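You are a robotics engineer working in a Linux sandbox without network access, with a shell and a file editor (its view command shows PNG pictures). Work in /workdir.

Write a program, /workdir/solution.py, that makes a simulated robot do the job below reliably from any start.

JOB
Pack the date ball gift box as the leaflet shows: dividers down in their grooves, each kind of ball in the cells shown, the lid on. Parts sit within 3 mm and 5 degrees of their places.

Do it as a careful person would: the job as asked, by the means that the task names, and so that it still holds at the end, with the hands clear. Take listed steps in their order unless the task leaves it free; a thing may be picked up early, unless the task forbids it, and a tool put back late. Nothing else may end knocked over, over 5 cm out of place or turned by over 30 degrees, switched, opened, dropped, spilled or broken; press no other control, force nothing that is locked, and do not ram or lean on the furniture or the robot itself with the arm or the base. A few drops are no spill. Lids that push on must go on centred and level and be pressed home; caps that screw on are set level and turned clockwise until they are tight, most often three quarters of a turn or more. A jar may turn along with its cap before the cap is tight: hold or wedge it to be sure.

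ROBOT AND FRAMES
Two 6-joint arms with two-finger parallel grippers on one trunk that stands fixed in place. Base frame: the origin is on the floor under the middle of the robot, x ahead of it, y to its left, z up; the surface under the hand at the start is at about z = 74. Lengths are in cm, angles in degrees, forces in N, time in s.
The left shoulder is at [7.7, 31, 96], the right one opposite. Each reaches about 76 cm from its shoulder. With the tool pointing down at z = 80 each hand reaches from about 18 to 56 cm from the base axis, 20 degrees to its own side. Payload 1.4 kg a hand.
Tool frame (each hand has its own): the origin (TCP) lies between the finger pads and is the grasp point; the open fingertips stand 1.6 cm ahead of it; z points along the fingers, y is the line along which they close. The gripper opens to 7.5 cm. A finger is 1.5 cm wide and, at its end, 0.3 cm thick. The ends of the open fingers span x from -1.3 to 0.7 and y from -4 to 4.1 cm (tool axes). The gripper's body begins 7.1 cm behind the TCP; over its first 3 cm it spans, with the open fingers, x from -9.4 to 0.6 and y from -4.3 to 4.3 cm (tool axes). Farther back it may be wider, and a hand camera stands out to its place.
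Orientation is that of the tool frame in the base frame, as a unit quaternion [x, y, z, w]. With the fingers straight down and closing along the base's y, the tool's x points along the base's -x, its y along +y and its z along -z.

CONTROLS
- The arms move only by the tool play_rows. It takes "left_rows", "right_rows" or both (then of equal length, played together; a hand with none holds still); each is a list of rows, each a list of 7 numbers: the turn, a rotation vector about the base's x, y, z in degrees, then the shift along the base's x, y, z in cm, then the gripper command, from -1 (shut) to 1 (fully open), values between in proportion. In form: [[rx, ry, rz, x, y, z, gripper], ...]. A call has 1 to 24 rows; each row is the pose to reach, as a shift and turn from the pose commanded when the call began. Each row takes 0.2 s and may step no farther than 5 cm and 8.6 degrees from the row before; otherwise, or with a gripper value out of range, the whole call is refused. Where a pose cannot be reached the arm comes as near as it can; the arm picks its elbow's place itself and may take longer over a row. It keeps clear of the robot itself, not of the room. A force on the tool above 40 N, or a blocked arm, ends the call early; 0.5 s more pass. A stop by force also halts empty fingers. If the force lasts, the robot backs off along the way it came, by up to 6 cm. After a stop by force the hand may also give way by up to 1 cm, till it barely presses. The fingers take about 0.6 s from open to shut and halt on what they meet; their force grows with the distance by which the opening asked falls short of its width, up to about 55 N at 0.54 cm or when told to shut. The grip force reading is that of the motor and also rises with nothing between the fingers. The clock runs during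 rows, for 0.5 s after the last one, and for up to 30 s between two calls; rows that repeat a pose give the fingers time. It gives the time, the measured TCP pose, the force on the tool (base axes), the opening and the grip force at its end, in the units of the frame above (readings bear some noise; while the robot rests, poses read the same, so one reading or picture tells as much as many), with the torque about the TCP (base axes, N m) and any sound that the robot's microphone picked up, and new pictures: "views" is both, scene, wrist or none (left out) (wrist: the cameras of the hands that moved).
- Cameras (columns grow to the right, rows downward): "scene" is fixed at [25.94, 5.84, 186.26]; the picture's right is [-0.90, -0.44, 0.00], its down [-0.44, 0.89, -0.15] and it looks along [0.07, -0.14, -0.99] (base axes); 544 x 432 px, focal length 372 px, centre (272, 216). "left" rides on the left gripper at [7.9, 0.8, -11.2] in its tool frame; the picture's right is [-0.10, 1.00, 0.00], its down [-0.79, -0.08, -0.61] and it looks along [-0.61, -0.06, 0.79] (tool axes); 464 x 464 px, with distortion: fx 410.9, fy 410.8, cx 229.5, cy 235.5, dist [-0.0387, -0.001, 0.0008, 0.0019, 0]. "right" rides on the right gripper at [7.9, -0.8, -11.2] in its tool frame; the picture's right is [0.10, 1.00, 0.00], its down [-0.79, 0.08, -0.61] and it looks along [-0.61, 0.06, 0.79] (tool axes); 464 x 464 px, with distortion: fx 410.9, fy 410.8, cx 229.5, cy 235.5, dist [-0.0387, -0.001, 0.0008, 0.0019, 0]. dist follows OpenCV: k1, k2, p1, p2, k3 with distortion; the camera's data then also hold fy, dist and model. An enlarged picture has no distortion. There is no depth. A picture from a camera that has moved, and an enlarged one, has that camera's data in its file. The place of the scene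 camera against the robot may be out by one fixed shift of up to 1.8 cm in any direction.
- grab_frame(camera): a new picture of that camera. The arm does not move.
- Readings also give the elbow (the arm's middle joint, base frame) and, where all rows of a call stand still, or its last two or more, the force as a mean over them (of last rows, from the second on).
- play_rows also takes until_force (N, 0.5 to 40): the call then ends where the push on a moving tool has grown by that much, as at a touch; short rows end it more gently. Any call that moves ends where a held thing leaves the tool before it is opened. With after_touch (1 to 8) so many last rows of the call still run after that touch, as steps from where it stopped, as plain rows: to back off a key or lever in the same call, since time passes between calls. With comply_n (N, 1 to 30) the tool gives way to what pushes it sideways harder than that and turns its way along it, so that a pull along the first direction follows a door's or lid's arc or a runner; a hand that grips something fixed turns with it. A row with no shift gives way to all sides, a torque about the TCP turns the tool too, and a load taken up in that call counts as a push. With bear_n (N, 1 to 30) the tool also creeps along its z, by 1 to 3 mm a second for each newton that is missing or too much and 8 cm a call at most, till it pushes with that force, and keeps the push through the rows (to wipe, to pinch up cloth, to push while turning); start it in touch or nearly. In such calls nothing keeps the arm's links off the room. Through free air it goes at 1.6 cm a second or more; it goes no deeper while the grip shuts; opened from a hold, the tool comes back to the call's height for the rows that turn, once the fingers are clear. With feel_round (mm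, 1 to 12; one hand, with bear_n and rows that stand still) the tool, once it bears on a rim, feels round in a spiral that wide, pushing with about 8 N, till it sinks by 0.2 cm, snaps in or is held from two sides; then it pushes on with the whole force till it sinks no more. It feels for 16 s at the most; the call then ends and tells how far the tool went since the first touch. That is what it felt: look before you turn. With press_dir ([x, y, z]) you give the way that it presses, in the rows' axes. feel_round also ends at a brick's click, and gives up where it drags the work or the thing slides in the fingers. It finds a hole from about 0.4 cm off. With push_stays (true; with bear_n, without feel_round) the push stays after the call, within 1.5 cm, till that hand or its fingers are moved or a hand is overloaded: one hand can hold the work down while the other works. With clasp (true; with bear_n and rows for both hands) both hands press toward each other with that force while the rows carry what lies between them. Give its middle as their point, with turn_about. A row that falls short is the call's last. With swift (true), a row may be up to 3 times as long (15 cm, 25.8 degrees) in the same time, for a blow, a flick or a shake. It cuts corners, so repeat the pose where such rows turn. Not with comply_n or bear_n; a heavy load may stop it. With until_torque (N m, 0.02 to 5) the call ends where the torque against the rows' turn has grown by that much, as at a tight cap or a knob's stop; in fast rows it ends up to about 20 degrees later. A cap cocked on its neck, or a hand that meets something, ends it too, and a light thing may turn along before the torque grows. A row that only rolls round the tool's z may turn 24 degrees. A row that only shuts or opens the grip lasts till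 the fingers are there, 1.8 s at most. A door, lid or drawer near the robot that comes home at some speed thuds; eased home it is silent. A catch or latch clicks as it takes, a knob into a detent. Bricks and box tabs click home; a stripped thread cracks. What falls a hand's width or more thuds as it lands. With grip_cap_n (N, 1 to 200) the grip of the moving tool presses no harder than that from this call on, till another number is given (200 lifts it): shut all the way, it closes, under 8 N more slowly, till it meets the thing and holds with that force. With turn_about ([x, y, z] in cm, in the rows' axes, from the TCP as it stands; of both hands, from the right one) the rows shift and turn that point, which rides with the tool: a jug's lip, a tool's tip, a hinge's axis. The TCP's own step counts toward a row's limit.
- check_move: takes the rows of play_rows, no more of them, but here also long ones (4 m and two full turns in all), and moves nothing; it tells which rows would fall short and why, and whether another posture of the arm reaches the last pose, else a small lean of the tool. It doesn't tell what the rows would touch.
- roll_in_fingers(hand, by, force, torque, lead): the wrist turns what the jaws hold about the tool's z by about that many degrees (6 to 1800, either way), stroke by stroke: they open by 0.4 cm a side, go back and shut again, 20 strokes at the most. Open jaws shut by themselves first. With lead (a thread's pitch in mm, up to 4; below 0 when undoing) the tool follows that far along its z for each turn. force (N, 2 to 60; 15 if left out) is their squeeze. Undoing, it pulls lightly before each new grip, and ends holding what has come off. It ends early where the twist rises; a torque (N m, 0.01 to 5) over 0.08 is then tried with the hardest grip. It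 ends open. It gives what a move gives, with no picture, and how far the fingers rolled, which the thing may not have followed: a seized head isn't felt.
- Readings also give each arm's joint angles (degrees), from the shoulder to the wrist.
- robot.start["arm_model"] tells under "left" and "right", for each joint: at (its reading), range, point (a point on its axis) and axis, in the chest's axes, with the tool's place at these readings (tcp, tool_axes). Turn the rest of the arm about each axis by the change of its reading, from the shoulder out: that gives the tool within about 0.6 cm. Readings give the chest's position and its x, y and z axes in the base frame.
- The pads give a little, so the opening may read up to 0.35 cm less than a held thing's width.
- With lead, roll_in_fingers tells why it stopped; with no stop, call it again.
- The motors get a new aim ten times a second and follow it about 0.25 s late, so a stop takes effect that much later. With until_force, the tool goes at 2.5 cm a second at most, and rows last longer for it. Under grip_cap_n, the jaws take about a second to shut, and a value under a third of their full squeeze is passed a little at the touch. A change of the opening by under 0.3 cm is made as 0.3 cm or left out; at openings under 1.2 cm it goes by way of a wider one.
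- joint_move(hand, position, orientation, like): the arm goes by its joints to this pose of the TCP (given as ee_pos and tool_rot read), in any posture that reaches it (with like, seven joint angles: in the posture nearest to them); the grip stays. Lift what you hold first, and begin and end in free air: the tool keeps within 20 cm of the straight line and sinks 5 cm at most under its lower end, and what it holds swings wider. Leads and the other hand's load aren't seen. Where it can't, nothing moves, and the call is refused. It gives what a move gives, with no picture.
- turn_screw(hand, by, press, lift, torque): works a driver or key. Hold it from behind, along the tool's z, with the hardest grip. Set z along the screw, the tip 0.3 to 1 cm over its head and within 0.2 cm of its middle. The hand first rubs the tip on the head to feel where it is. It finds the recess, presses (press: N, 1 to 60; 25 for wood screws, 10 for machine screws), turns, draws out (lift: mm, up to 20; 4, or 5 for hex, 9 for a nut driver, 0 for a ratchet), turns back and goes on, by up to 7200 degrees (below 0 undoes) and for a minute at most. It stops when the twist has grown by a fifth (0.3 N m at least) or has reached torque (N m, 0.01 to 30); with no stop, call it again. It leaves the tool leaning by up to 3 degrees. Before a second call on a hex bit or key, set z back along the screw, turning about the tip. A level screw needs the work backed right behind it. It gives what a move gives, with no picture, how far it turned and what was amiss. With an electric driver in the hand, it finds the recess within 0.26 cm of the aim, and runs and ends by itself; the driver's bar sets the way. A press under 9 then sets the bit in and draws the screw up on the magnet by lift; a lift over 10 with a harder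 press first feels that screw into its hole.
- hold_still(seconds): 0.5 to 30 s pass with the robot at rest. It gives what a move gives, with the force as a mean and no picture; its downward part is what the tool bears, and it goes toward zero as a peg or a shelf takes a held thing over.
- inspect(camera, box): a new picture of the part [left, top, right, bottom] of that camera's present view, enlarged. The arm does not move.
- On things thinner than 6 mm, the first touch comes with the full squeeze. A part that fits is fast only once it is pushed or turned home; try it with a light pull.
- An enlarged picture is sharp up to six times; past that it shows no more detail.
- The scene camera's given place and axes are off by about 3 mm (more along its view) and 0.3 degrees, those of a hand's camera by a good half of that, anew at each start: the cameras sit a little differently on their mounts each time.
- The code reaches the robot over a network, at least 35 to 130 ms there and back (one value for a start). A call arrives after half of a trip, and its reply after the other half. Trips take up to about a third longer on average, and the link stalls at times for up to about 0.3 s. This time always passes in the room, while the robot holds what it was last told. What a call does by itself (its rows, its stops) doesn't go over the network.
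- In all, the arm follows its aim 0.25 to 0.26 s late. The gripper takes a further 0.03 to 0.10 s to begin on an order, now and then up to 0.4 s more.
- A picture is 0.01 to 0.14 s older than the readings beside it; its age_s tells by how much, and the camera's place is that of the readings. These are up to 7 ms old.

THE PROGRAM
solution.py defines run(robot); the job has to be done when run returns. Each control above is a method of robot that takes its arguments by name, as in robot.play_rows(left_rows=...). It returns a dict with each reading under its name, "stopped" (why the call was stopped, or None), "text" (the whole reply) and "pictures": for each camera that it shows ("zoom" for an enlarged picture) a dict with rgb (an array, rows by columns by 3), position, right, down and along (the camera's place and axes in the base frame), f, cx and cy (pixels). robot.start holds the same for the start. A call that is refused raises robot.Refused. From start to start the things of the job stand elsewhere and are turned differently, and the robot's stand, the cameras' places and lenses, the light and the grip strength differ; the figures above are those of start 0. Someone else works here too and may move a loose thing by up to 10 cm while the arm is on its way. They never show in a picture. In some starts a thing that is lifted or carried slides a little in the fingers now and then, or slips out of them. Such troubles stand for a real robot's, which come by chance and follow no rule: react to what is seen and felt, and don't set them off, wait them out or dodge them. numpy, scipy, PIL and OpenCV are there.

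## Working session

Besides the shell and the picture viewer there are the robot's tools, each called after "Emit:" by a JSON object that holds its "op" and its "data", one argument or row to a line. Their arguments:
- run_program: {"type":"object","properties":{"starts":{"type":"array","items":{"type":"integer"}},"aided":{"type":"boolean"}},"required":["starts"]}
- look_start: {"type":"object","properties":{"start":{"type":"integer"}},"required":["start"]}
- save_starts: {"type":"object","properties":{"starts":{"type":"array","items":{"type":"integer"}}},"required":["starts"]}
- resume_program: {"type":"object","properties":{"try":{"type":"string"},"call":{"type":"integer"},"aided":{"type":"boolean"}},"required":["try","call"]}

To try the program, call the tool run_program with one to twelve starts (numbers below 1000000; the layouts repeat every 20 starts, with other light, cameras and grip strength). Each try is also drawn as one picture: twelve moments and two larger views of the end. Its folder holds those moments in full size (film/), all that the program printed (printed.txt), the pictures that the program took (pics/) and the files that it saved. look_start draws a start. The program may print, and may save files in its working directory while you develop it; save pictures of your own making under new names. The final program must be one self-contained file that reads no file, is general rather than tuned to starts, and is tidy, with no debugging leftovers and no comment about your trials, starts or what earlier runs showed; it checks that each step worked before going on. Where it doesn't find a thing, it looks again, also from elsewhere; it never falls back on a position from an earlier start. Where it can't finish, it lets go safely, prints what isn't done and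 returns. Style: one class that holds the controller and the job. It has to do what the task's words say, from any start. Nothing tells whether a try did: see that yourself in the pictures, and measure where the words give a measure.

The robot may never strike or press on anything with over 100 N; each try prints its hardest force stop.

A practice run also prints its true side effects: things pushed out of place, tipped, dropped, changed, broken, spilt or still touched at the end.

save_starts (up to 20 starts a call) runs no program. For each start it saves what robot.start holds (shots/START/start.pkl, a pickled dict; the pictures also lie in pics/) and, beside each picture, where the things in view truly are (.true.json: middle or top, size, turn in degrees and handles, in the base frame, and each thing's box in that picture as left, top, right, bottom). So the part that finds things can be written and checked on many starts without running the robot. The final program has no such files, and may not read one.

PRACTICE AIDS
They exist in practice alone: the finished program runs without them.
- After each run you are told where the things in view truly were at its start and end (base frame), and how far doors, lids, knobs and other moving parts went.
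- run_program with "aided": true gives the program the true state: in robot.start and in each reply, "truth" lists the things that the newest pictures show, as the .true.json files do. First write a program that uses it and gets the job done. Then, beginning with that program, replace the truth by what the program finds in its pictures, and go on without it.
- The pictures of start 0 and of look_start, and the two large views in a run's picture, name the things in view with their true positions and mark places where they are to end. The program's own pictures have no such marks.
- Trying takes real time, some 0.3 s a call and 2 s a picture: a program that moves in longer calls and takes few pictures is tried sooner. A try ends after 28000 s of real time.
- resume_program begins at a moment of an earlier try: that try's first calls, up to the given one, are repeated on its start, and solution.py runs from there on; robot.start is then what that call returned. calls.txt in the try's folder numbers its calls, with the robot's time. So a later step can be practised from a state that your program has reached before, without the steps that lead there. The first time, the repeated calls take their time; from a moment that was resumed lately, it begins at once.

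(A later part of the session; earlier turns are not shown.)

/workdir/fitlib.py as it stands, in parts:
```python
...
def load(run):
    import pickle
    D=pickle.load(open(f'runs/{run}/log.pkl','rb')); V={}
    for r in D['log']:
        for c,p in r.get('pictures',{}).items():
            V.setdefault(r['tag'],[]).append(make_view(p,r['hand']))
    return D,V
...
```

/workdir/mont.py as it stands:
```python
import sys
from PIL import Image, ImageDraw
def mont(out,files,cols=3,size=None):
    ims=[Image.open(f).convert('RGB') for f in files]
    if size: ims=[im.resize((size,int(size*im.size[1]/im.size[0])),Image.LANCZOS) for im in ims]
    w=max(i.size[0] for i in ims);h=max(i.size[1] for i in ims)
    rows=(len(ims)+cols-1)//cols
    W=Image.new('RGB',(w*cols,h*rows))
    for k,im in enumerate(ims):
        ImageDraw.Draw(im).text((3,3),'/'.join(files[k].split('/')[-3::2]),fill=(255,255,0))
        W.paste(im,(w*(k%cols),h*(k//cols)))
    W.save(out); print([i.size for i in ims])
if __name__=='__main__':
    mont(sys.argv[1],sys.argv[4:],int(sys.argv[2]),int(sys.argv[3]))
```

View /workdir/v/m.png

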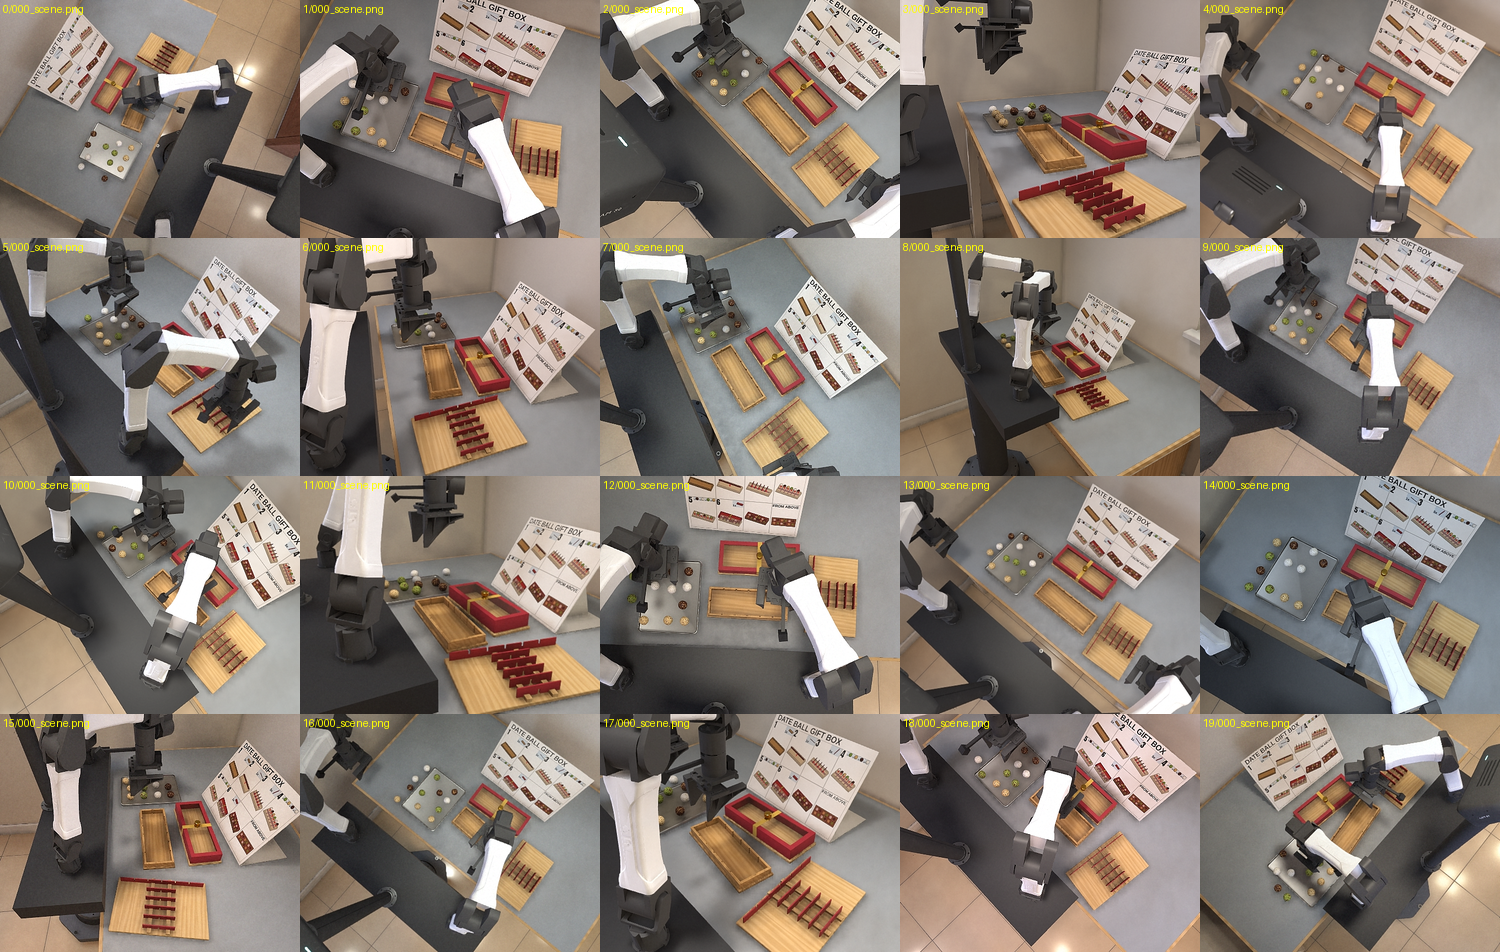

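```bash
cd /workdir && python3 mont.py v/m.png 4 380 runs/006_start{0,2,3,7}/pics/003_left.png runs/006_start{0,2,3,7}/pics/006_left.png >/dev/null; python3 - <<'E'
import pickle
d=pickle.load(open('/workdir/runs/006_start0/log.pkl','rb'))
print([(l[0] if isinstance(l,(tuple,list)) else l) for l in d['log']][:30] if isinstance(d['log'],list) else d['log'].keys())
E
```

```text
[{'stopped': None, 'text': "t: 3.8\nleft_ee_pos: [27.11, 44.96, 99.41]\nleft_tool_rot: [-0.004, 1.0, 0.004, 0.0]\nleft_ft_force: [-0.5, -1.4, -0.3]\nleft_mean force: [-0.14, -0.16, -0.1]\nleft_moment: [0.02, 0.03, -0.02]\nleft_grip_width: 7.5\nleft_finger_force: 0.0\nleft_joint angles: [-30.2, 5.0, 0.0, 96.2, 78.6, 90.5, -29.8]\nleft_elbow: [9.7, 32.21, 122.31]\nright_ee_pos: [25.1, -51.85, 100.02]\nright_tool_rot: [0.004, 1.0, -0.005, 0.002]\nright_ft_force: [-2.7, 3.3, -2.5]\nright_mean force: [-2.87, 3.02, -2.29]\nright_moment: [-0.09, 0.0, -0.01]\nright_grip_width: 7.5\nright_finger_force: 0.1\nright_joint angles: [-42.8, 10.3, 0.0, 88.7, 80.4, 90.3, -42.4]\nright_elbow: [10.89, -34.62, 122.01]\nright joints allow a turn about the tool's z of: [170.0, -70.0]\nchest position: [-0.01, 0.0, 95.99]\nchest axes: [[1.0, 0.0, 0.0], [0.0, 1.0, 0.0], [0.0, 0.0, 1.0]]", 't': 3.8, 'left_ee_pos': [27.11, 44.96, 99.41], 'left_tool_rot': [-0.004, 1.0, 0.004, 0.0], 'left_ft_force': [-0.5, -1.4, -0.3], 'left_mean force': [-0.14, -0.16, -0.1], 'left_moment': [0.02, 0.03, -0.02], 'left_grip_width': 7.5, 'left_finger_force': 0.0, 'left_joint angles': [-30.2, 5.0, 0.0, 96.2, 78.6, 90.5, -29.8], 'left_elbow': [9.7, 32.21, 122.31], 'right_ee_pos': [25.1, -51.85, 100.02], 'right_tool_rot': [0.004, 1.0, -0.005, 0.002], 'right_ft_force': [-2.7, 3.3, -2.5], 'right_mean force': [-2.87, 3.02, -2.29], 'right_moment': [-0.09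, 0.0, -0.01], 'right_grip_width': 7.5, 'right_finger_force': 0.1, 'right_joint angles': [-42.8, 10.3, 0.0, 88.7, 80.4, 90.3, -42.4], 'right_elbow': [10.89, -34.62, 122.01], "right joints allow a turn about the tool's z of": [170.0, -70.0], 'chest position': [-0.01, 0.0, 95.99], 'chest axes': [[1.0, 0.0, 0.0], [0.0, 1.0, 0.0], [0.0, 0.0, 1.0]], 'truth': [{'name': 'wooden gift box', 'centre': [42.3, -14.3, 75.5], 'size': [30.0, 11.6, 3.0], 'yaw': -84.0, 'tilt': 0, 'foot_top_z': [74.0, 77.0]}, {'name': 'long divider', 'centre': [42.2, -37.5, 76.3], 'size': [28.0, 0.3, 2.2], 'yaw': -4.0, 'tilt': 0, 'foot_top_z': [75.2, 77.4]}, {'name': 'short divider', 'centre': [42.0, -40.6, 76.3], 'size': [9.6, 0.3, 2.2], 'yaw': -4.0, 'tilt': 0, 'foot_top_z': [75.2, 77.4]}, {'name': 'short divider', 'centre': [41.7, -43.7, 76.3], 'size': [9.6, 0.3, 2.2], 'yaw': -4.0, 'tilt': 0, 'foot_top_z': [75.2, 77.4]}, {'name': 'short divider', 'centre': [41.5, -46.8, 76.3], 'size': [9.6, 0.3, 2.2], 'yaw': -4.0, 'tilt': 0, 'foot_top_z': [75.2, 77.4]}, {'name': 'short divider', 'centre': [41.3, -49.9, 76.3], 'size': [9.6, 0.3, 2.2], 'yaw': -4.0, 'tilt': 0, 'foot_top_z': [75.2, 77.4]}, {'name': 'short divider', 'centre': [41.0, -53.0, 76.3], 'size': [9.6, 0.3, 2.2], 'yaw': -4.0, 'tilt': 0, 'foot_top_z': [75.2, 77.4]}, {'name': 'coconut ball', 'centre': [54.0, 23.8, 76.0], 'size': [3.4, 3.3, 3.2], 'yaw': -134.0, 'tilt': 0, 'foot_top_z': [74.4, 77.6]}, {'name': 'plain date ball', 'centre': [57.1, 18.1, 76.0], 'size': [3.4, 3.3, 3.2], 'yaw': 174.0, 'tilt': 0, 'foot_top_z': [74.4, 77.6]}, {'name': 'sesame ball', 'centre': [35.6, 21.6, 76.0], 'size': [3.4, 3.3, 3.2], 'yaw': -72.0, 'tilt': 0, 'foot_top_z': [74.4, 77.6]}, {'name': 'pistachio ball', 'centre': [42.1, 21.1, 76.0], 'size': [3.4, 3.3, 3.2], 'yaw':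 -6.0, 'tilt': 0, 'foot_top_z': [74.4, 77.6]}, {'name': 'coconut ball', 'centre': [54.9, 29.7, 75.6], 'size': [3.4, 3.3, 3.2], 'yaw': 33.0, 'tilt': 0, 'foot_top_z': [74.0, 77.2]}, {'name': 'plain date ball', 'centre': [40.9, 29.7, 75.6], 'size': [3.4, 3.3, 3.2], 'yaw': 136.0, 'tilt': 0, 'foot_top_z': [74.0, 77.2]}, {'name': 'sesame ball', 'centre': [35.6, 15.4, 76.0], 'size': [3.4, 3.3, 3.2], 'yaw': 110.0, 'tilt': 0, 'foot_top_z': [74.4, 77.6]}, {'name': 'pistachio ball', 'centre': [42.3, 15.7, 76.0], 'size': [3.4, 3.3, 3.2], 'yaw': -67.0, 'tilt': 0, 'foot_top_z': [74.4, 77.6]}, {'name': 'coconut ball', 'centre': [42.5, 10.2, 76.0], 'size': [3.4, 3.3, 3.2], 'yaw': -76.0, 'tilt': 0, 'foot_top_z': [74.4, 77.6]}], 'pictures': {}, 'cmd': array([[ -1.,   0.,   0.,  25.],
       [  0.,   1.,   0., -52.],
       [  0.,   0.,  -1., 100.],
       [  0.,   0.,   0.,   1.]]), 'hand': 'right', 'tag': ''}, {'stopped': None, 'text': "t: 5.3\nleft_ee_pos: [25.03, 51.97, 100.12]\nleft_tool_rot: [-0.003, 1.0, 0.006, 0.0]\nleft_ft_force: [-1.9, -2.6, -2.3]\nleft_mean force: [-2.52, -2.96, -2.42]\nleft_moment: [0.07, -0.06, 0.04]\nleft_grip_width: 7.5\nleft_finger_force: 0.1\nleft_joint angles: [-42.9, 10.5, 0.0, 88.3, 80.8, 90.5, -42.6]\nleft_elbow: [11.0, 34.6, 122.0]\nright_ee_pos: [25.11, -51.85, 100.03]\nright_tool_rot: [0.004, 1.0, -0.006, 0.002]\nright_ft_force: [-2.7, 1.8, -1.7]\nright_mean force: [-1.95, 2.38, -2.0]\nright_moment: [-0.03, -0.04, -0.03]\nright_grip_width: 7.5\nright_finger_force: 0.1\nright_joint angles: [-42.8, 10.3, 0.0, 88.6, 80.4, 90.3, -42.4]\nright_elbow: [10.89, -34.62, 122.01]\nleft joints allow a turn about the tool's z of: [70.0, -170.0]\nchest position: [-0.01, 0.0, 95.99]\nchest axes: [[1.0, 0.0, 0.0], [0.0, 1.0, 0.0], [0.0, 0.0, 1.0]]", 't': 5.3, 'left_ee_pos':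 [25.03, 51.97, 100.12], 'left_tool_rot': [-0.003, 1.0, 0.006, 0.0], 'left_ft_force': [-1.9, -2.6, -2.3], 'left_mean force': [-2.52, -2.96, -2.42], 'left_moment': [0.07, -0.06, 0.04], 'left_grip_width': 7.5, 'left_finger_force': 0.1, 'left_joint angles': [-42.9, 10.5, 0.0, 88.3, 80.8, 90.5, -42.6], 'left_elbow': [11.0, 34.6, 122.0], 'right_ee_pos': [25.11, -51.85, 100.03], 'right_tool_rot': [0.004, 1.0, -0.006, 0.002], 'right_ft_force': [-2.7, 1.8, -1.7], 'right_mean force': [-1.95, 2.38, -2.0], 'right_moment': [-0.03, -0.04, -0.03], 'right_grip_width': 7.5, 'right_finger_force': 0.1, 'right_joint angles': [-42.8, 10.3, 0.0, 88.6, 80.4, 90.3, -42.4], 'right_elbow': [10.89, -34.62, 122.01], "left joints allow a turn about the tool's z of": [70.0, -170.0], 'chest position': [-0.01, 0.0, 95.99], 'chest axes': [[1.0, 0.0, 0.0], [0.0, 1.0, 0.0], [0.0, 0.0, 1.0]], 'truth': [{'name': 'wooden gift box', 'centre': [42.3, -14.3, 75.5], 'size': [30.0, 11.6, 3.0], 'yaw': -84.0, 'tilt': 0, 'foot_top_z': [74.0, 77.0]}, {'name': 'long divider', 'centre': [42.2, -37.5, 76.3], 'size': [28.0, 0.3, 2.2], 'yaw': -4.0, 'tilt': 0, 'foot_top_z': [75.2, 77.4]}, {'name': 'short divider', 'centre': [42.0, -40.6, 76.3], 'size': [9.6, 0.3, 2.2], 'yaw': -4.0, 'tilt': 0, 'foot_top_z': [75.2, 77.4]}, {'name': 'short divider', 'centre': [41.7, -43.7, 76.3], 'size': [9.6, 0.3, 2.2], 'yaw': -4.0, 'tilt': 0, 'foot_top_z': [75.2, 77.4]}, {'name': 'short divider', 'centre': [41.5, -46.8, 76.3], 'size': [9.6, 0.3, 2.2], 'yaw': -4.0, 'tilt': 0, 'foot_top_z': [75.2, 77.4]}, {'name': 'short divider', 'centre': [41.3, -49.9, 76.3], 'size': [9.6, 0.3, 2.2], 'yaw': -4.0, 'tilt': 0, 'foot_top_z': [75.2, 77.4]}, {'name': 'short divider', 'centre': [41.0, -53.0, 76.3], 'size': [9.6, 0.3, 2.2], 'yaw': -4.0, 'tilt': 0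, 'foot_top_z': [75.2, 77.4]}, {'name': 'coconut ball', 'centre': [54.0, 23.8, 76.0], 'size': [3.4, 3.3, 3.2], 'yaw': -134.0, 'tilt': 0, 'foot_top_z': [74.4, 77.6]}, {'name': 'plain date ball', 'centre': [57.1, 18.1, 76.0], 'size': [3.4, 3.3, 3.2], 'yaw': 174.0, 'tilt': 0, 'foot_top_z': [74.4, 77.6]}, {'name': 'sesame ball', 'centre': [35.6, 21.6, 76.0], 'size': [3.4, 3.3, 3.2], 'yaw': -72.0, 'tilt': 0, 'foot_top_z': [74.4, 77.6]}, {'name': 'pistachio ball', 'centre': [42.1, 21.1, 76.0], 'size': [3.4, 3.3, 3.2], 'yaw': -6.0, 'tilt': 0, 'foot_top_z': [74.4, 77.6]}, {'name': 'coconut ball', 'centre': [54.9, 29.7, 75.6], 'size': [3.4, 3.3, 3.2], 'yaw': 33.0, 'tilt': 0, 'foot_top_z': [74.0, 77.2]}, {'name': 'plain date ball', 'centre': [40.9, 29.7, 75.6], 'size': [3.4, 3.3, 3.2], 'yaw': 136.0, 'tilt': 0, 'foot_top_z': [74.0, 77.2]}, {'name': 'sesame ball', 'centre': [35.6, 15.4, 76.0], 'size': [3.4, 3.3, 3.2], 'yaw': 110.0, 'tilt': 0, 'foot_top_z': [74.4, 77.6]}, {'name': 'pistachio ball', 'centre': [42.3, 15.7, 76.0], 'size': [3.4, 3.3, 3.2], 'yaw': -67.0, 'tilt': 0, 'foot_top_z': [74.4, 77.6]}, {'name': 'coconut ball', 'centre': [42.5, 10.2, 76.0], 'size': [3.4, 3.3, 3.2], 'yaw': -76.0, 'tilt': 0, 'foot_top_z': [74.4, 77.6]}], 'pictures': {'scene': {'position': array([ 25.94,   5.84, 186.26]), 'right': array([-0.8956, -0.4449,  0.    ]), 'down': array([-0.4398,  0.8852, -0.1517]), 'along': array([ 0.0675, -0.1359, -0.9884]), 'f': 371.9, 'cx': 272.0, 'cy': 216.0, 'age_s': 0.028, 'rgb': array([[[171, 158, 153],
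        [168, 155, 147],
        [170, 157, 149],
        ...,
        [156, 127,  92],
        [155, 125,  94],
        [151, 119,  92]],

       [[168, 156, 148],
        [171, 159, 150],
        [170, 158, 152],
        ...,
        [158, 128,  97],
        [152, 123,  94],
        [152, 123,  95]],

       [[164, 152, 144],
        [171, 159, 150],
        [171, 160, 154],
        ...,
        [160, 130,  99],
        [154, 124,  94],
        [154, 124,  96]],

       ...,

       [[147, 131, 115],
        [147, 131, 113],
        [147, 131, 113],
        ...,
        [ 52,  53,  51],
        [ 58,  54,  53],
        [ 54,  50,  50]],

       [[149, 131, 114],
        [150, 133, 116],
        [147, 133, 115],
        ...,
        [ 53,  54,  54],
        [ 55,  53,  53],
        [ 52,  52,  52]],

       [[145, 126, 111],
        [148, 129, 114],
        [149, 135, 117],
        ...,
        [ 53,  52,  55],
        [ 52,  54,  53],
        [ 55,  57,  54]]], shape=(432, 544, 3), dtype=uint8)}}, 'cmd': array([[ -1.,   0.,   0.,  25.],
       [  0.,   1.,   0.,  52.],
       [  0.,   0.,  -1., 100.],
       [  0.,   0.,   0.,   1.]]), 'hand': 'left', 'tag': 'scene'}, {'stopped': None, 'text': "t: 10.5\nleft_ee_pos: [35.07, -4.31, 90.41]\nleft_tool_rot: [0.443, 0.86, -0.121, 0.224]\nleft_ft_force: [-2.1, 3.1, -0.3]\nleft_mean force: [-2.74, 3.86, -0.94]\nleft_moment: [0.01, 0.01, 0.03]\nleft_grip_width: 7.5\nleft_finger_force: 0.0\nleft_joint angles: [48.9, 23.9, 0.0, 95.1, 31.7, 86.7, -4.7]\nleft_elbow: [14.3, 20.38, 120.1]\nright_ee_pos: [25.12, -51.87, 100.04]\nright_tool_rot: [0.004, 1.0, -0.006, 0.003]\nright_ft_force: [-2.9, 2.4, -1.3]\nright_mean force: [-2.09, 2.17, -2.01]\nright_moment: [-0.06, -0.04, -0.02]\nright_grip_width: 7.5\nright_finger_force: 0.0\nright_joint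 angles: [-42.8, 10.3, 0.0, 88.6, 80.4, 90.3, -42.4]\nright_elbow: [10.89, -34.62, 122.01]\nleft joints allow a turn about the tool's z of: [110.0, -120.0]\nchest position: [-0.01, 0.0, 95.99]\nchest axes: [[1.0, 0.0, 0.0], [0.0, 1.0, 0.0], [0.0, 0.0, 1.0]]", 't': 10.5, 'left_ee_pos': [35.07, -4.31, 90.41], 'left_tool_rot': [0.443, 0.86, -0.121, 0.224], 'left_ft_force': [-2.1, 3.1, -0.3], 'left_mean force': [-2.74, 3.86, -0.94], 'left_moment': [0.01, 0.01, 0.03], 'left_grip_width': 7.5, 'left_finger_force': 0.0, 'left_joint angles': [48.9, 23.9, 0.0, 95.1, 31.7, 86.7, -4.7], 'left_elbow': [14.3, 20.38, 120.1], 'right_ee_pos': [25.12, -51.87, 100.04], 'right_tool_rot': [0.004, 1.0, -0.006, 0.003], 'right_ft_force': [-2.9, 2.4, -1.3], 'right_mean force': [-2.09, 2.17, -2.01], 'right_moment': [-0.06, -0.04, -0.02], 'right_grip_width': 7.5, 'right_finger_force': 0.0, 'right_joint angles': [-42.8, 10.3, 0.0, 88.6, 80.4, 90.3, -42.4], 'right_elbow': [10.89, -34.62, 122.01], "left joints allow a turn about the tool's z of": [110.0, -120.0], 'chest position': [-0.01, 0.0, 95.99], 'chest axes': [[1.0, 0.0, 0.0], [0.0, 1.0, 0.0], [0.0, 0.0, 1.0]], 'truth': [{'name': 'wooden gift box', 'centre': [42.3, -14.3, 75.5], 'size': [30.0, 11.6, 3.0], 'yaw': -84.0, 'tilt': 0, 'foot_top_z': [74.0, 77.0]}, {'name': 'long divider', 'centre': [42.2, -37.5, 76.3], 'size': [28.0, 0.3, 2.2], 'yaw': -4.0, 'tilt': 0, 'foot_top_z': [75.2, 77.4]}, {'name': 'short divider', 'centre': [42.0, -40.6, 76.3], 'size': [9.6, 0.3, 2.2], 'yaw': -4.0, 'tilt': 0, 'foot_top_z': [75.2, 77.4]}, {'name': 'short divider', 'centre': [41.7, -43.7, 76.3], 'size': [9.6, 0.3, 2.2], 'yaw': -4.0, 'tilt': 0, 'foot_top_z': [75.2, 77.4]}, {'name': 'short divider', 'centre': [41.5, -46.8, 76.3], 'size': [9.6, 0.3, 2.2], 'yaw': -4.0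, 'tilt': 0, 'foot_top_z': [75.2, 77.4]}, {'name': 'short divider', 'centre': [41.3, -49.9, 76.3], 'size': [9.6, 0.3, 2.2], 'yaw': -4.0, 'tilt': 0, 'foot_top_z': [75.2, 77.4]}, {'name': 'short divider', 'centre': [41.0, -53.0, 76.3], 'size': [9.6, 0.3, 2.2], 'yaw': -4.0, 'tilt': 0, 'foot_top_z': [75.2, 77.4]}, {'name': 'coconut ball', 'centre': [54.0, 23.8, 76.0], 'size': [3.4, 3.3, 3.2], 'yaw': -134.0, 'tilt': 0, 'foot_top_z': [74.4, 77.6]}, {'name': 'plain date ball', 'centre': [57.1, 18.1, 76.0], 'size': [3.4, 3.3, 3.2], 'yaw': 174.0, 'tilt': 0, 'foot_top_z': [74.4, 77.6]}, {'name': 'sesame ball', 'centre': [35.6, 21.6, 76.0], 'size': [3.4, 3.3, 3.2], 'yaw': -72.0, 'tilt': 0, 'foot_top_z': [74.4, 77.6]}, {'name': 'pistachio ball', 'centre': [42.1, 21.1, 76.0], 'size': [3.4, 3.3, 3.2], 'yaw': -6.0, 'tilt': 0, 'foot_top_z': [74.4, 77.6]}, {'name': 'coconut ball', 'centre': [54.9, 29.7, 75.6], 'size': [3.4, 3.3, 3.2], 'yaw': 33.0, 'tilt': 0, 'foot_top_z': [74.0, 77.2]}, {'name': 'plain date ball', 'centre': [40.9, 29.7, 75.6], 'size': [3.4, 3.3, 3.2], 'yaw': 136.0, 'tilt': 0, 'foot_top_z': [74.0, 77.2]}, {'name': 'sesame ball', 'centre': [35.6, 15.4, 76.0], 'size': [3.4, 3.3, 3.2], 'yaw': 110.0, 'tilt': 0, 'foot_top_z': [74.4, 77.6]}, {'name': 'pistachio ball', 'centre': [42.3, 15.7, 76.0], 'size': [3.4, 3.3, 3.2], 'yaw': -67.0, 'tilt': 0, 'foot_top_z': [74.4, 77.6]}, {'name': 'coconut ball', 'centre': [42.5, 10.2, 76.0], 'size': [3.4, 3.3, 3.2], 'yaw': -76.0, 'tilt': 0, 'foot_top_z': [74.4, 77.6]}], 'pictures': {'left': {'position': array([28.51,  6.31, 96.32]), 'right': array([0.8614, 0.5065, 0.0386]), 'down': array([ 0.1662, -0.3528,  0.9208]), 'along': array([ 0.48  , -0.7867, -0.3881]), 'f': 410.9, 'cx': 229.5, 'cy': 235.5, 'fy': 410.8, 'dist': array([-0.0387, -0.001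 ,  0.0008,  0.0019,  0.    ]), 'model': 'radial', 'age_s': 0.014, 'rgb': array([[[181, 174, 171],
        [181, 175, 171],
        [179, 173, 169],
        ...,
        [165, 160, 158],
        [165, 160, 158],
        [164, 161, 158]],

       [[182, 173, 170],
        [181, 174, 171],
        [181, 175, 171],
        ...,
        [165, 160, 157],
        [165, 160, 158],
        [164, 160, 157]],

       [[182, 175, 171],
        [183, 176, 172],
        [183, 176, 173],
        ...,
        [165, 160, 157],
        [166, 161, 159],
        [166, 162, 159]],

       ...,

       [[169, 150, 136],
        [170, 150, 137],
        [169, 150, 138],
        ...,
        [ 43,  42,  44],
        [ 44,  43,  45],
        [ 44,  42,  44]],

       [[169, 151, 136],
        [170, 151, 138],
        [170, 150, 138],
        ...,
        [ 44,  43,  45],
        [ 45,  44,  46],
        [ 44,  43,  45]],

       [[168, 149, 136],
        [170, 151, 138],
        [170, 151, 138],
        ...,
        [ 42,  42,  45],
        [ 44,  44,  46],
        [ 45,  45,  47]]], shape=(464, 464, 3), dtype=uint8)}}, 'cmd': array([[-4.97019864e-01,  8.19152044e-01,  2.86288636e-01,
         3.54581621e+01],
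< truncated lines 106-538 >
...ip_width: 7.5\nright_finger_force: 0.0\nright_joint angles: [26.9, 9.6, 0.0, 95.8, 65.2, 94.6, 26.7]\nright_elbow: [11.71, -27.09, 122.02]\nright joints allow a turn about the tool's z of: [90.0, -150.0]\nchest position: [-0.01, 0.0, 95.99]\nchest axes: [[1.0, 0.0, 0.0], [0.0, 1.0, 0.0], [0.0, 0.0, 1.0]]", 't': 39.7, 'left_ee_pos': [25.1, 51.63, 100.01], 'left_tool_rot': [-0.002, 1.0, 0.004, 0.006], 'left_ft_force': [-1.5, -1.8, -1.5], 'left_mean force': [-1.64, -2.14, -1.42], 'left_moment': [0.02, -0.05, 0.04], 'left_grip_width': 7.5, 'left_finger_force': 0.0, 'left_joint angles': [-42.8, 9.8, 0.0, 89.3, 80.2, 89.8, -42.6], 'left_elbow': [10.8, 34.4, 121.99], 'right_ee_pos': [33.95, -15.11, 96.86], 'right_tool_rot': [0.001, 0.996, 0.001, 0.091], 'right_ft_force': [-2.7, -1.5, -1.5], 'right_mean force': [-3.9, -1.61, -2.25], 'right_moment': [-0.01, -0.05, -0.04], 'right_grip_width': 7.5, 'right_finger_force': 0.0, 'right_joint angles': [26.9, 9.6, 0.0, 95.8, 65.2, 94.6, 26.7], 'right_elbow': [11.71, -27.09, 122.02], "right joints allow a turn about the tool's z of": [90.0, -150.0], 'chest position': [-0.01, 0.0, 95.99], 'chest axes': [[1.0, 0.0, 0.0], [0.0, 1.0, 0.0], [0.0, 0.0, 1.0]], 'truth': [{'name': 'wooden gift box', 'centre': [42.3, -14.3, 75.5], 'size': [30.0, 11.6, 3.0], 'yaw': -84.0, 'tilt': 0, 'foot_top_z': [74.0, 77.0]}, {'name': 'long divider', 'centre': [42.2, -37.5, 76.3], 'size': [28.0, 0.3, 2.2], 'yaw': -4.0, 'tilt': 0, 'foot_top_z': [75.2, 77.4]}, {'name': 'short divider', 'centre': [42.0, -40.6, 76.3], 'size': [9.6, 0.3, 2.2], 'yaw': -4.0, 'tilt': 0, 'foot_top_z': [75.2, 77.4]}, {'name': 'short divider', 'centre': [41.7, -43.7, 76.3], 'size': [9.6, 0.3, 2.2], 'yaw': -4.0, 'tilt': 0, 'foot_top_z': [75.2, 77.4]}, {'name': 'short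 divider', 'centre': [41.5, -46.8, 76.3], 'size': [9.6, 0.3, 2.2], 'yaw': -4.0, 'tilt': 0, 'foot_top_z': [75.2, 77.4]}, {'name': 'short divider', 'centre': [41.3, -49.9, 76.3], 'size': [9.6, 0.3, 2.2], 'yaw': -4.0, 'tilt': 0, 'foot_top_z': [75.2, 77.4]}, {'name': 'short divider', 'centre': [41.0, -53.0, 76.3], 'size': [9.6, 0.3, 2.2], 'yaw': -4.0, 'tilt': 0, 'foot_top_z': [75.2, 77.4]}, {'name': 'coconut ball', 'centre': [54.0, 23.8, 76.0], 'size': [3.4, 3.3, 3.2], 'yaw': -134.0, 'tilt': 0, 'foot_top_z': [74.4, 77.6]}, {'name': 'plain date ball', 'centre': [57.1, 18.1, 76.0], 'size': [3.4, 3.3, 3.2], 'yaw': 174.0, 'tilt': 0, 'foot_top_z': [74.4, 77.6]}, {'name': 'sesame ball', 'centre': [35.6, 21.6, 76.0], 'size': [3.4, 3.3, 3.2], 'yaw': -72.0, 'tilt': 0, 'foot_top_z': [74.4, 77.6]}, {'name': 'pistachio ball', 'centre': [42.1, 21.1, 76.0], 'size': [3.4, 3.3, 3.2], 'yaw': -6.0, 'tilt': 0, 'foot_top_z': [74.4, 77.6]}, {'name': 'coconut ball', 'centre': [54.9, 29.7, 75.6], 'size': [3.4, 3.3, 3.2], 'yaw': 33.0, 'tilt': 0, 'foot_top_z': [74.0, 77.2]}, {'name': 'plain date ball', 'centre': [40.9, 29.7, 75.6], 'size': [3.4, 3.3, 3.2], 'yaw': 136.0, 'tilt': 0, 'foot_top_z': [74.0, 77.2]}, {'name': 'sesame ball', 'centre': [35.6, 15.4, 76.0], 'size': [3.4, 3.3, 3.2], 'yaw': 110.0, 'tilt': 0, 'foot_top_z': [74.4, 77.6]}, {'name': 'pistachio ball', 'centre': [42.3, 15.7, 76.0], 'size': [3.4, 3.3, 3.2], 'yaw': -67.0, 'tilt': 0, 'foot_top_z': [74.4, 77.6]}, {'name': 'coconut ball', 'centre': [42.5, 10.2, 76.0], 'size': [3.4, 3.3, 3.2], 'yaw': -76.0, 'tilt': 0, 'foot_top_z': [74.4, 77.6]}], 'pictures': {'right': {'position': array([ 24.14, -15.88, 106.51]), 'right': array([-0.0927,  0.9956, -0.0153]), 'down': array([0.663 , 0.0733, 0.7451]), 'along': array([ 0.7429,  0.0589, -0.6668]),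 'f': 410.9, 'cx': 229.5, 'cy': 235.5, 'fy': 410.8, 'dist': array([-0.0387, -0.001 ,  0.0008,  0.0019,  0.    ]), 'model': 'radial', 'age_s': 0.014, 'rgb': array([[[163, 160, 161],
        [168, 166, 167],
        [167, 165, 166],
        ...,
        [144, 142, 143],
        [143, 143, 143],
        [145, 144, 143]],

       [[164, 161, 162],
        [166, 164, 167],
        [164, 162, 166],
        ...,
        [141, 139, 139],
        [140, 138, 138],
        [143, 140, 142]],

       [[161, 160, 159],
        [164, 163, 164],
        [168, 165, 168],
        ...,
        [142, 139, 140],
        [140, 138, 138],
        [141, 138, 138]],

       ...,

       [[ 46,  42,  46],
        [ 45,  41,  46],
        [ 43,  40,  45],
        ...,
        [161, 150, 138],
        [159, 149, 137],
        [162, 151, 139]],

       [[ 43,  40,  45],
        [ 44,  41,  47],
        [ 42,  39,  44],
        ...,
        [161, 149, 138],
        [158, 147, 136],
        [160, 146, 137]],

       [[ 43,  41,  47],
        [ 45,  41,  49],
        [ 42,  40,  45],
        ...,
        [159, 147, 137],
        [162, 150, 139],
        [163, 149, 139]]], shape=(464, 464, 3), dtype=uint8)}}, 'cmd': array([[ -0.98496738,   0.        ,   0.17274043,  34.0756673 ],
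       [  0.        ,   1.        ,   0.        , -14.98141541],
       [ -0.17274043,   0.        ,  -0.98496738,  96.90540783],
       [  0.        ,   0.        ,   0.        ,   1.        ]]), 'hand': 'right', 'tag': 'box1'}, {'stopped': None, 'text': "t: 41.3\nleft_ee_pos: [25.1, 51.63, 100.01]\nleft_tool_rot: [-0.002, 1.0, 0.004, 0.006]\nleft_ft_force: [-1.3, -1.5, -1.6]\nleft_mean force: [-1.34, -1.99, -1.38]\nleft_moment: [0.01, -0.04, 0.0]\nleft_grip_width: 7.5\nleft_finger_force: 0.1\nleft_joint angles: [-42.8, 9.8, 0.0, 89.3, 80.2, 89.8, -42.6]\nleft_elbow: [10.8, 34.4, 121.99]\nright_ee_pos: [39.86, -20.44, 95.07]\nright_tool_rot: [0.004, 0.996, -0.006, 0.085]\nright_ft_force: [-2.7, -0.2, -0.8]\nright_mean force: [-4.31, -0.95, -1.92]\nright_moment: [-0.04, 0.0, -0.05]\nright_grip_width: 7.5\nright_finger_force: 0.1\nright_joint angles: [15.3, 18.4, 0.0, 88.9, 63.5, 93.2, 15.5]\nright_elbow: [16.0, -27.3, 120.99]\nright joints allow a turn about the tool's z of: [100.0, -140.0]\nchest position: [-0.01, 0.0, 95.99]\nchest axes: [[1.0, 0.0, 0.0], [0.0, 1.0, 0.0], [0.0, 0.0, 1.0]]", 't': 41.3, 'left_ee_pos': [25.1, 51.63, 100.01], 'left_tool_rot': [-0.002, 1.0, 0.004, 0.006], 'left_ft_force': [-1.3, -1.5, -1.6], 'left_mean force': [-1.34, -1.99, -1.38], 'left_moment': [0.01, -0.04, 0.0], 'left_grip_width': 7.5, 'left_finger_force': 0.1, 'left_joint angles': [-42.8, 9.8, 0.0, 89.3, 80.2, 89.8, -42.6], 'left_elbow': [10.8, 34.4, 121.99], 'right_ee_pos': [39.86, -20.44, 95.07], 'right_tool_rot': [0.004, 0.996, -0.006, 0.085], 'right_ft_force': [-2.7, -0.2, -0.8], 'right_mean force': [-4.31, -0.95, -1.92], 'right_moment': [-0.04, 0.0, -0.05], 'right_grip_width': 7.5, 'right_finger_force': 0.1, 'right_joint angles': [15.3, 18.4, 0.0, 88.9, 63.5, 93.2, 15.5], 'right_elbow':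 [16.0, -27.3, 120.99], "right joints allow a turn about the tool's z of": [100.0, -140.0], 'chest position': [-0.01, 0.0, 95.99], 'chest axes': [[1.0, 0.0, 0.0], [0.0, 1.0, 0.0], [0.0, 0.0, 1.0]], 'truth': [{'name': 'wooden gift box', 'centre': [42.3, -14.3, 75.5], 'size': [30.0, 11.6, 3.0], 'yaw': -84.0, 'tilt': 0, 'foot_top_z': [74.0, 77.0]}, {'name': 'long divider', 'centre': [42.2, -37.5, 76.3], 'size': [28.0, 0.3, 2.2], 'yaw': -4.0, 'tilt': 0, 'foot_top_z': [75.2, 77.4]}, {'name': 'short divider', 'centre': [42.0, -40.6, 76.3], 'size': [9.6, 0.3, 2.2], 'yaw': -4.0, 'tilt': 0, 'foot_top_z': [75.2, 77.4]}, {'name': 'short divider', 'centre': [41.7, -43.7, 76.3], 'size': [9.6, 0.3, 2.2], 'yaw': -4.0, 'tilt': 0, 'foot_top_z': [75.2, 77.4]}, {'name': 'short divider', 'centre': [41.5, -46.8, 76.3], 'size': [9.6, 0.3, 2.2], 'yaw': -4.0, 'tilt': 0, 'foot_top_z': [75.2, 77.4]}, {'name': 'short divider', 'centre': [41.3, -49.9, 76.3], 'size': [9.6, 0.3, 2.2], 'yaw': -4.0, 'tilt': 0, 'foot_top_z': [75.2, 77.4]}, {'name': 'short divider', 'centre': [41.0, -53.0, 76.3], 'size': [9.6, 0.3, 2.2], 'yaw': -4.0, 'tilt': 0, 'foot_top_z': [75.2, 77.4]}, {'name': 'coconut ball', 'centre': [54.0, 23.8, 76.0], 'size': [3.4, 3.3, 3.2], 'yaw': -134.0, 'tilt': 0, 'foot_top_z': [74.4, 77.6]}, {'name': 'plain date ball', 'centre': [57.1, 18.1, 76.0], 'size': [3.4, 3.3, 3.2], 'yaw': 174.0, 'tilt': 0, 'foot_top_z': [74.4, 77.6]}, {'name': 'sesame ball', 'centre': [35.6, 21.6, 76.0], 'size': [3.4, 3.3, 3.2], 'yaw': -72.0, 'tilt': 0, 'foot_top_z': [74.4, 77.6]}, {'name': 'pistachio ball', 'centre': [42.1, 21.1, 76.0], 'size': [3.4, 3.3, 3.2], 'yaw': -6.0, 'tilt': 0, 'foot_top_z': [74.4, 77.6]}, {'name': 'coconut ball', 'centre': [54.9, 29.7, 75.6], 'size': [3.4, 3.3, 3.2], 'yaw': 33.0, 'tilt': 0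, 'foot_top_z': [74.0, 77.2]}, {'name': 'plain date ball', 'centre': [40.9, 29.7, 75.6], 'size': [3.4, 3.3, 3.2], 'yaw': 136.0, 'tilt': 0, 'foot_top_z': [74.0, 77.2]}, {'name': 'sesame ball', 'centre': [35.6, 15.4, 76.0], 'size': [3.4, 3.3, 3.2], 'yaw': 110.0, 'tilt': 0, 'foot_top_z': [74.4, 77.6]}, {'name': 'pistachio ball', 'centre': [42.3, 15.7, 76.0], 'size': [3.4, 3.3, 3.2], 'yaw': -67.0, 'tilt': 0, 'foot_top_z': [74.4, 77.6]}, {'name': 'coconut ball', 'centre': [42.5, 10.2, 76.0], 'size': [3.4, 3.3, 3.2], 'yaw': -76.0, 'tilt': 0, 'foot_top_z': [74.4, 77.6]}], 'pictures': {}, 'cmd': array([[ -0.98480775,   0.        ,   0.17364818,  40.3       ],
       [  0.        ,   1.        ,   0.        , -20.3       ],
       [ -0.17364818,   0.        ,  -0.98480775,  95.        ],
       [  0.        ,   0.        ,   0.        ,   1.        ]]), 'hand': 'right', 'tag': ''}, {'stopped': None, 'text': "t: 43.2\nleft_ee_pos: [25.1, 51.64, 100.02]\nleft_tool_rot: [-0.002, 1.0, 0.004, 0.006]\nleft_ft_force: [-1.2, -1.9, -1.5]\nleft_mean force: [-1.56, -1.86, -1.53]\nleft_moment: [0.01, -0.07, 0.03]\nleft_grip_width: 7.5\nleft_finger_force: 0.2\nleft_joint angles: [-42.8, 9.8, 0.0, 89.2, 80.2, 89.8, -42.6]\nleft_elbow: [10.8, 34.4, 121.99]\nright_ee_pos: [40.39, -20.28, 84.59]\nright_tool_rot: [0.003, 0.996, -0.003, 0.093]\nright_ft_force: [-0.1, 0.4, 1.6]\nright_mean force: [-0.52, -0.05, 1.82]\nright_moment: [-0.04, 0.0, -0.03]\nright_grip_width: 7.5\nright_finger_force: 0.1\nright_joint angles: [15.4, 24.5, 0.0, 105.2, 40.1, 93.2, 15.5]\nright_elbow: [18.51, -26.6, 120.01]\nright joints allow a turn about the tool's z of: [100.0, -140.0]\nchest position: [-0.01, 0.0, 95.99]\nchest axes: [[1.0, 0.0, 0.0], [0.0, 1.0, 0.0], [0.0, 0.0, 1.0]]", 't': 43.2, 'left_ee_pos': [25.1, 51.64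, 100.02], 'left_tool_rot': [-0.002, 1.0, 0.004, 0.006], 'left_ft_force': [-1.2, -1.9, -1.5], 'left_mean force': [-1.56, -1.86, -1.53], 'left_moment': [0.01, -0.07, 0.03], 'left_grip_width': 7.5, 'left_finger_force': 0.2, 'left_joint angles': [-42.8, 9.8, 0.0, 89.2, 80.2, 89.8, -42.6], 'left_elbow': [10.8, 34.4, 121.99], 'right_ee_pos': [40.39, -20.28, 84.59], 'right_tool_rot': [0.003, 0.996, -0.003, 0.093], 'right_ft_force': [-0.1, 0.4, 1.6], 'right_mean force': [-0.52, -0.05, 1.82], 'right_moment': [-0.04, 0.0, -0.03], 'right_grip_width': 7.5, 'right_finger_force': 0.1, 'right_joint angles': [15.4, 24.5, 0.0, 105.2, 40.1, 93.2, 15.5], 'right_elbow': [18.51, -26.6, 120.01], "right joints allow a turn about the tool's z of": [100.0, -140.0], 'chest position': [-0.01, 0.0, 95.99], 'chest axes': [[1.0, 0.0, 0.0], [0.0, 1.0, 0.0], [0.0, 0.0, 1.0]], 'truth': [{'name': 'wooden gift box', 'centre': [42.3, -14.3, 75.5], 'size': [30.0, 11.6, 3.0], 'yaw': -84.0, 'tilt': 0, 'foot_top_z': [74.0, 77.0]}, {'name': 'long divider', 'centre': [42.2, -37.5, 76.3], 'size': [28.0, 0.3, 2.2], 'yaw': -4.0, 'tilt': 0, 'foot_top_z': [75.2, 77.4]}, {'name': 'short divider', 'centre': [42.0, -40.6, 76.3], 'size': [9.6, 0.3, 2.2], 'yaw': -4.0, 'tilt': 0, 'foot_top_z': [75.2, 77.4]}, {'name': 'short divider', 'centre': [41.7, -43.7, 76.3], 'size': [9.6, 0.3, 2.2], 'yaw': -4.0, 'tilt': 0, 'foot_top_z': [75.2, 77.4]}, {'name': 'short divider', 'centre': [41.5, -46.8, 76.3], 'size': [9.6, 0.3, 2.2], 'yaw': -4.0, 'tilt': 0, 'foot_top_z': [75.2, 77.4]}, {'name': 'short divider', 'centre': [41.3, -49.9, 76.3], 'size': [9.6, 0.3, 2.2], 'yaw': -4.0, 'tilt': 0, 'foot_top_z': [75.2, 77.4]}, {'name': 'short divider', 'centre': [41.0, -53.0, 76.3], 'size': [9.6, 0.3, 2.2], 'yaw': -4.0, 'tilt': 0, 'foot_top_z':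 [75.2, 77.4]}, {'name': 'coconut ball', 'centre': [54.0, 23.8, 76.0], 'size': [3.4, 3.3, 3.2], 'yaw': -134.0, 'tilt': 0, 'foot_top_z': [74.4, 77.6]}, {'name': 'plain date ball', 'centre': [57.1, 18.1, 76.0], 'size': [3.4, 3.3, 3.2], 'yaw': 174.0, 'tilt': 0, 'foot_top_z': [74.4, 77.6]}, {'name': 'sesame ball', 'centre': [35.6, 21.6, 76.0], 'size': [3.4, 3.3, 3.2], 'yaw': -72.0, 'tilt': 0, 'foot_top_z': [74.4, 77.6]}, {'name': 'pistachio ball', 'centre': [42.1, 21.1, 76.0], 'size': [3.4, 3.3, 3.2], 'yaw': -6.0, 'tilt': 0, 'foot_top_z': [74.4, 77.6]}, {'name': 'coconut ball', 'centre': [54.9, 29.7, 75.6], 'size': [3.4, 3.3, 3.2], 'yaw': 33.0, 'tilt': 0, 'foot_top_z': [74.0, 77.2]}, {'name': 'plain date ball', 'centre': [40.9, 29.7, 75.6], 'size': [3.4, 3.3, 3.2], 'yaw': 136.0, 'tilt': 0, 'foot_top_z': [74.0, 77.2]}, {'name': 'sesame ball', 'centre': [35.6, 15.4, 76.0], 'size': [3.4, 3.3, 3.2], 'yaw': 110.0, 'tilt': 0, 'foot_top_z': [74.4, 77.6]}, {'name': 'pistachio ball', 'centre': [42.3, 15.7, 76.0], 'size': [3.4, 3.3, 3.2], 'yaw': -67.0, 'tilt': 0, 'foot_top_z': [74.4, 77.6]}, {'name': 'coconut ball', 'centre': [42.5, 10.2, 76.0], 'size': [3.4, 3.3, 3.2], 'yaw': -76.0, 'tilt': 0, 'foot_top_z': [74.4, 77.6]}], 'pictures': {'right': {'position': array([ 30.51, -20.94,  94.19]), 'right': array([-0.0882,  0.9959, -0.0225]), 'down': array([0.6599, 0.0754, 0.7476]), 'along': array([ 0.7462,  0.0511, -0.6638]), 'f': 410.9, 'cx': 229.5, 'cy': 235.5, 'fy': 410.8, 'dist': array([-0.0387, -0.001 ,  0.0008,  0.0019,  0.    ]), 'model': 'radial', 'age_s': 0.026, 'rgb': array([[[160, 156, 154],
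        [158, 155, 155],
        [155, 153, 152],
        ...,
        [150, 110,  70],
        [150, 111,  70],
        [149, 111,  71]],

       [[161, 159, 157],
        [161, 160, 158],
        [159, 156, 155],
        ...,
        [147, 109,  69],
        [148, 109,  70],
        [143, 107,  68]],

       [[160, 159, 158],
        [161, 161, 158],
        [160, 158, 157],
        ...,
        [144, 107,  68],
        [142, 105,  69],
        [139, 103,  67]],

       ...,

       [[ 45,  40,  42],
        [ 44,  39,  42],
        [ 44,  38,  42],
        ...,
        [149, 139, 130],
        [148, 139, 129],
        [148, 138, 128]],

       [[ 42,  38,  39],
        [ 41,  36,  38],
        [ 42,  36,  39],
        ...,
        [147, 138, 128],
        [147, 138, 127],
        [153, 141, 131]],

       [[ 40,  35,  36],
        [ 44,  40,  42],
        [ 44,  40,  41],
        ...,
        [145, 137, 126],
        [148, 139, 128],
        [151, 140, 131]]], shape=(464, 464, 3), dtype=uint8)}}, 'cmd': array([[ -0.98480775,   0.        ,   0.17364818,  40.3       ],
       [  0.        ,   1.        ,   0.        , -20.3       ],
       [ -0.17364818,   0.        ,  -0.98480775,  84.        ],
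       [  0.        ,   0.        ,   0.        ,   1.        ]]), 'hand': 'right', 'tag': 'near'}]
```

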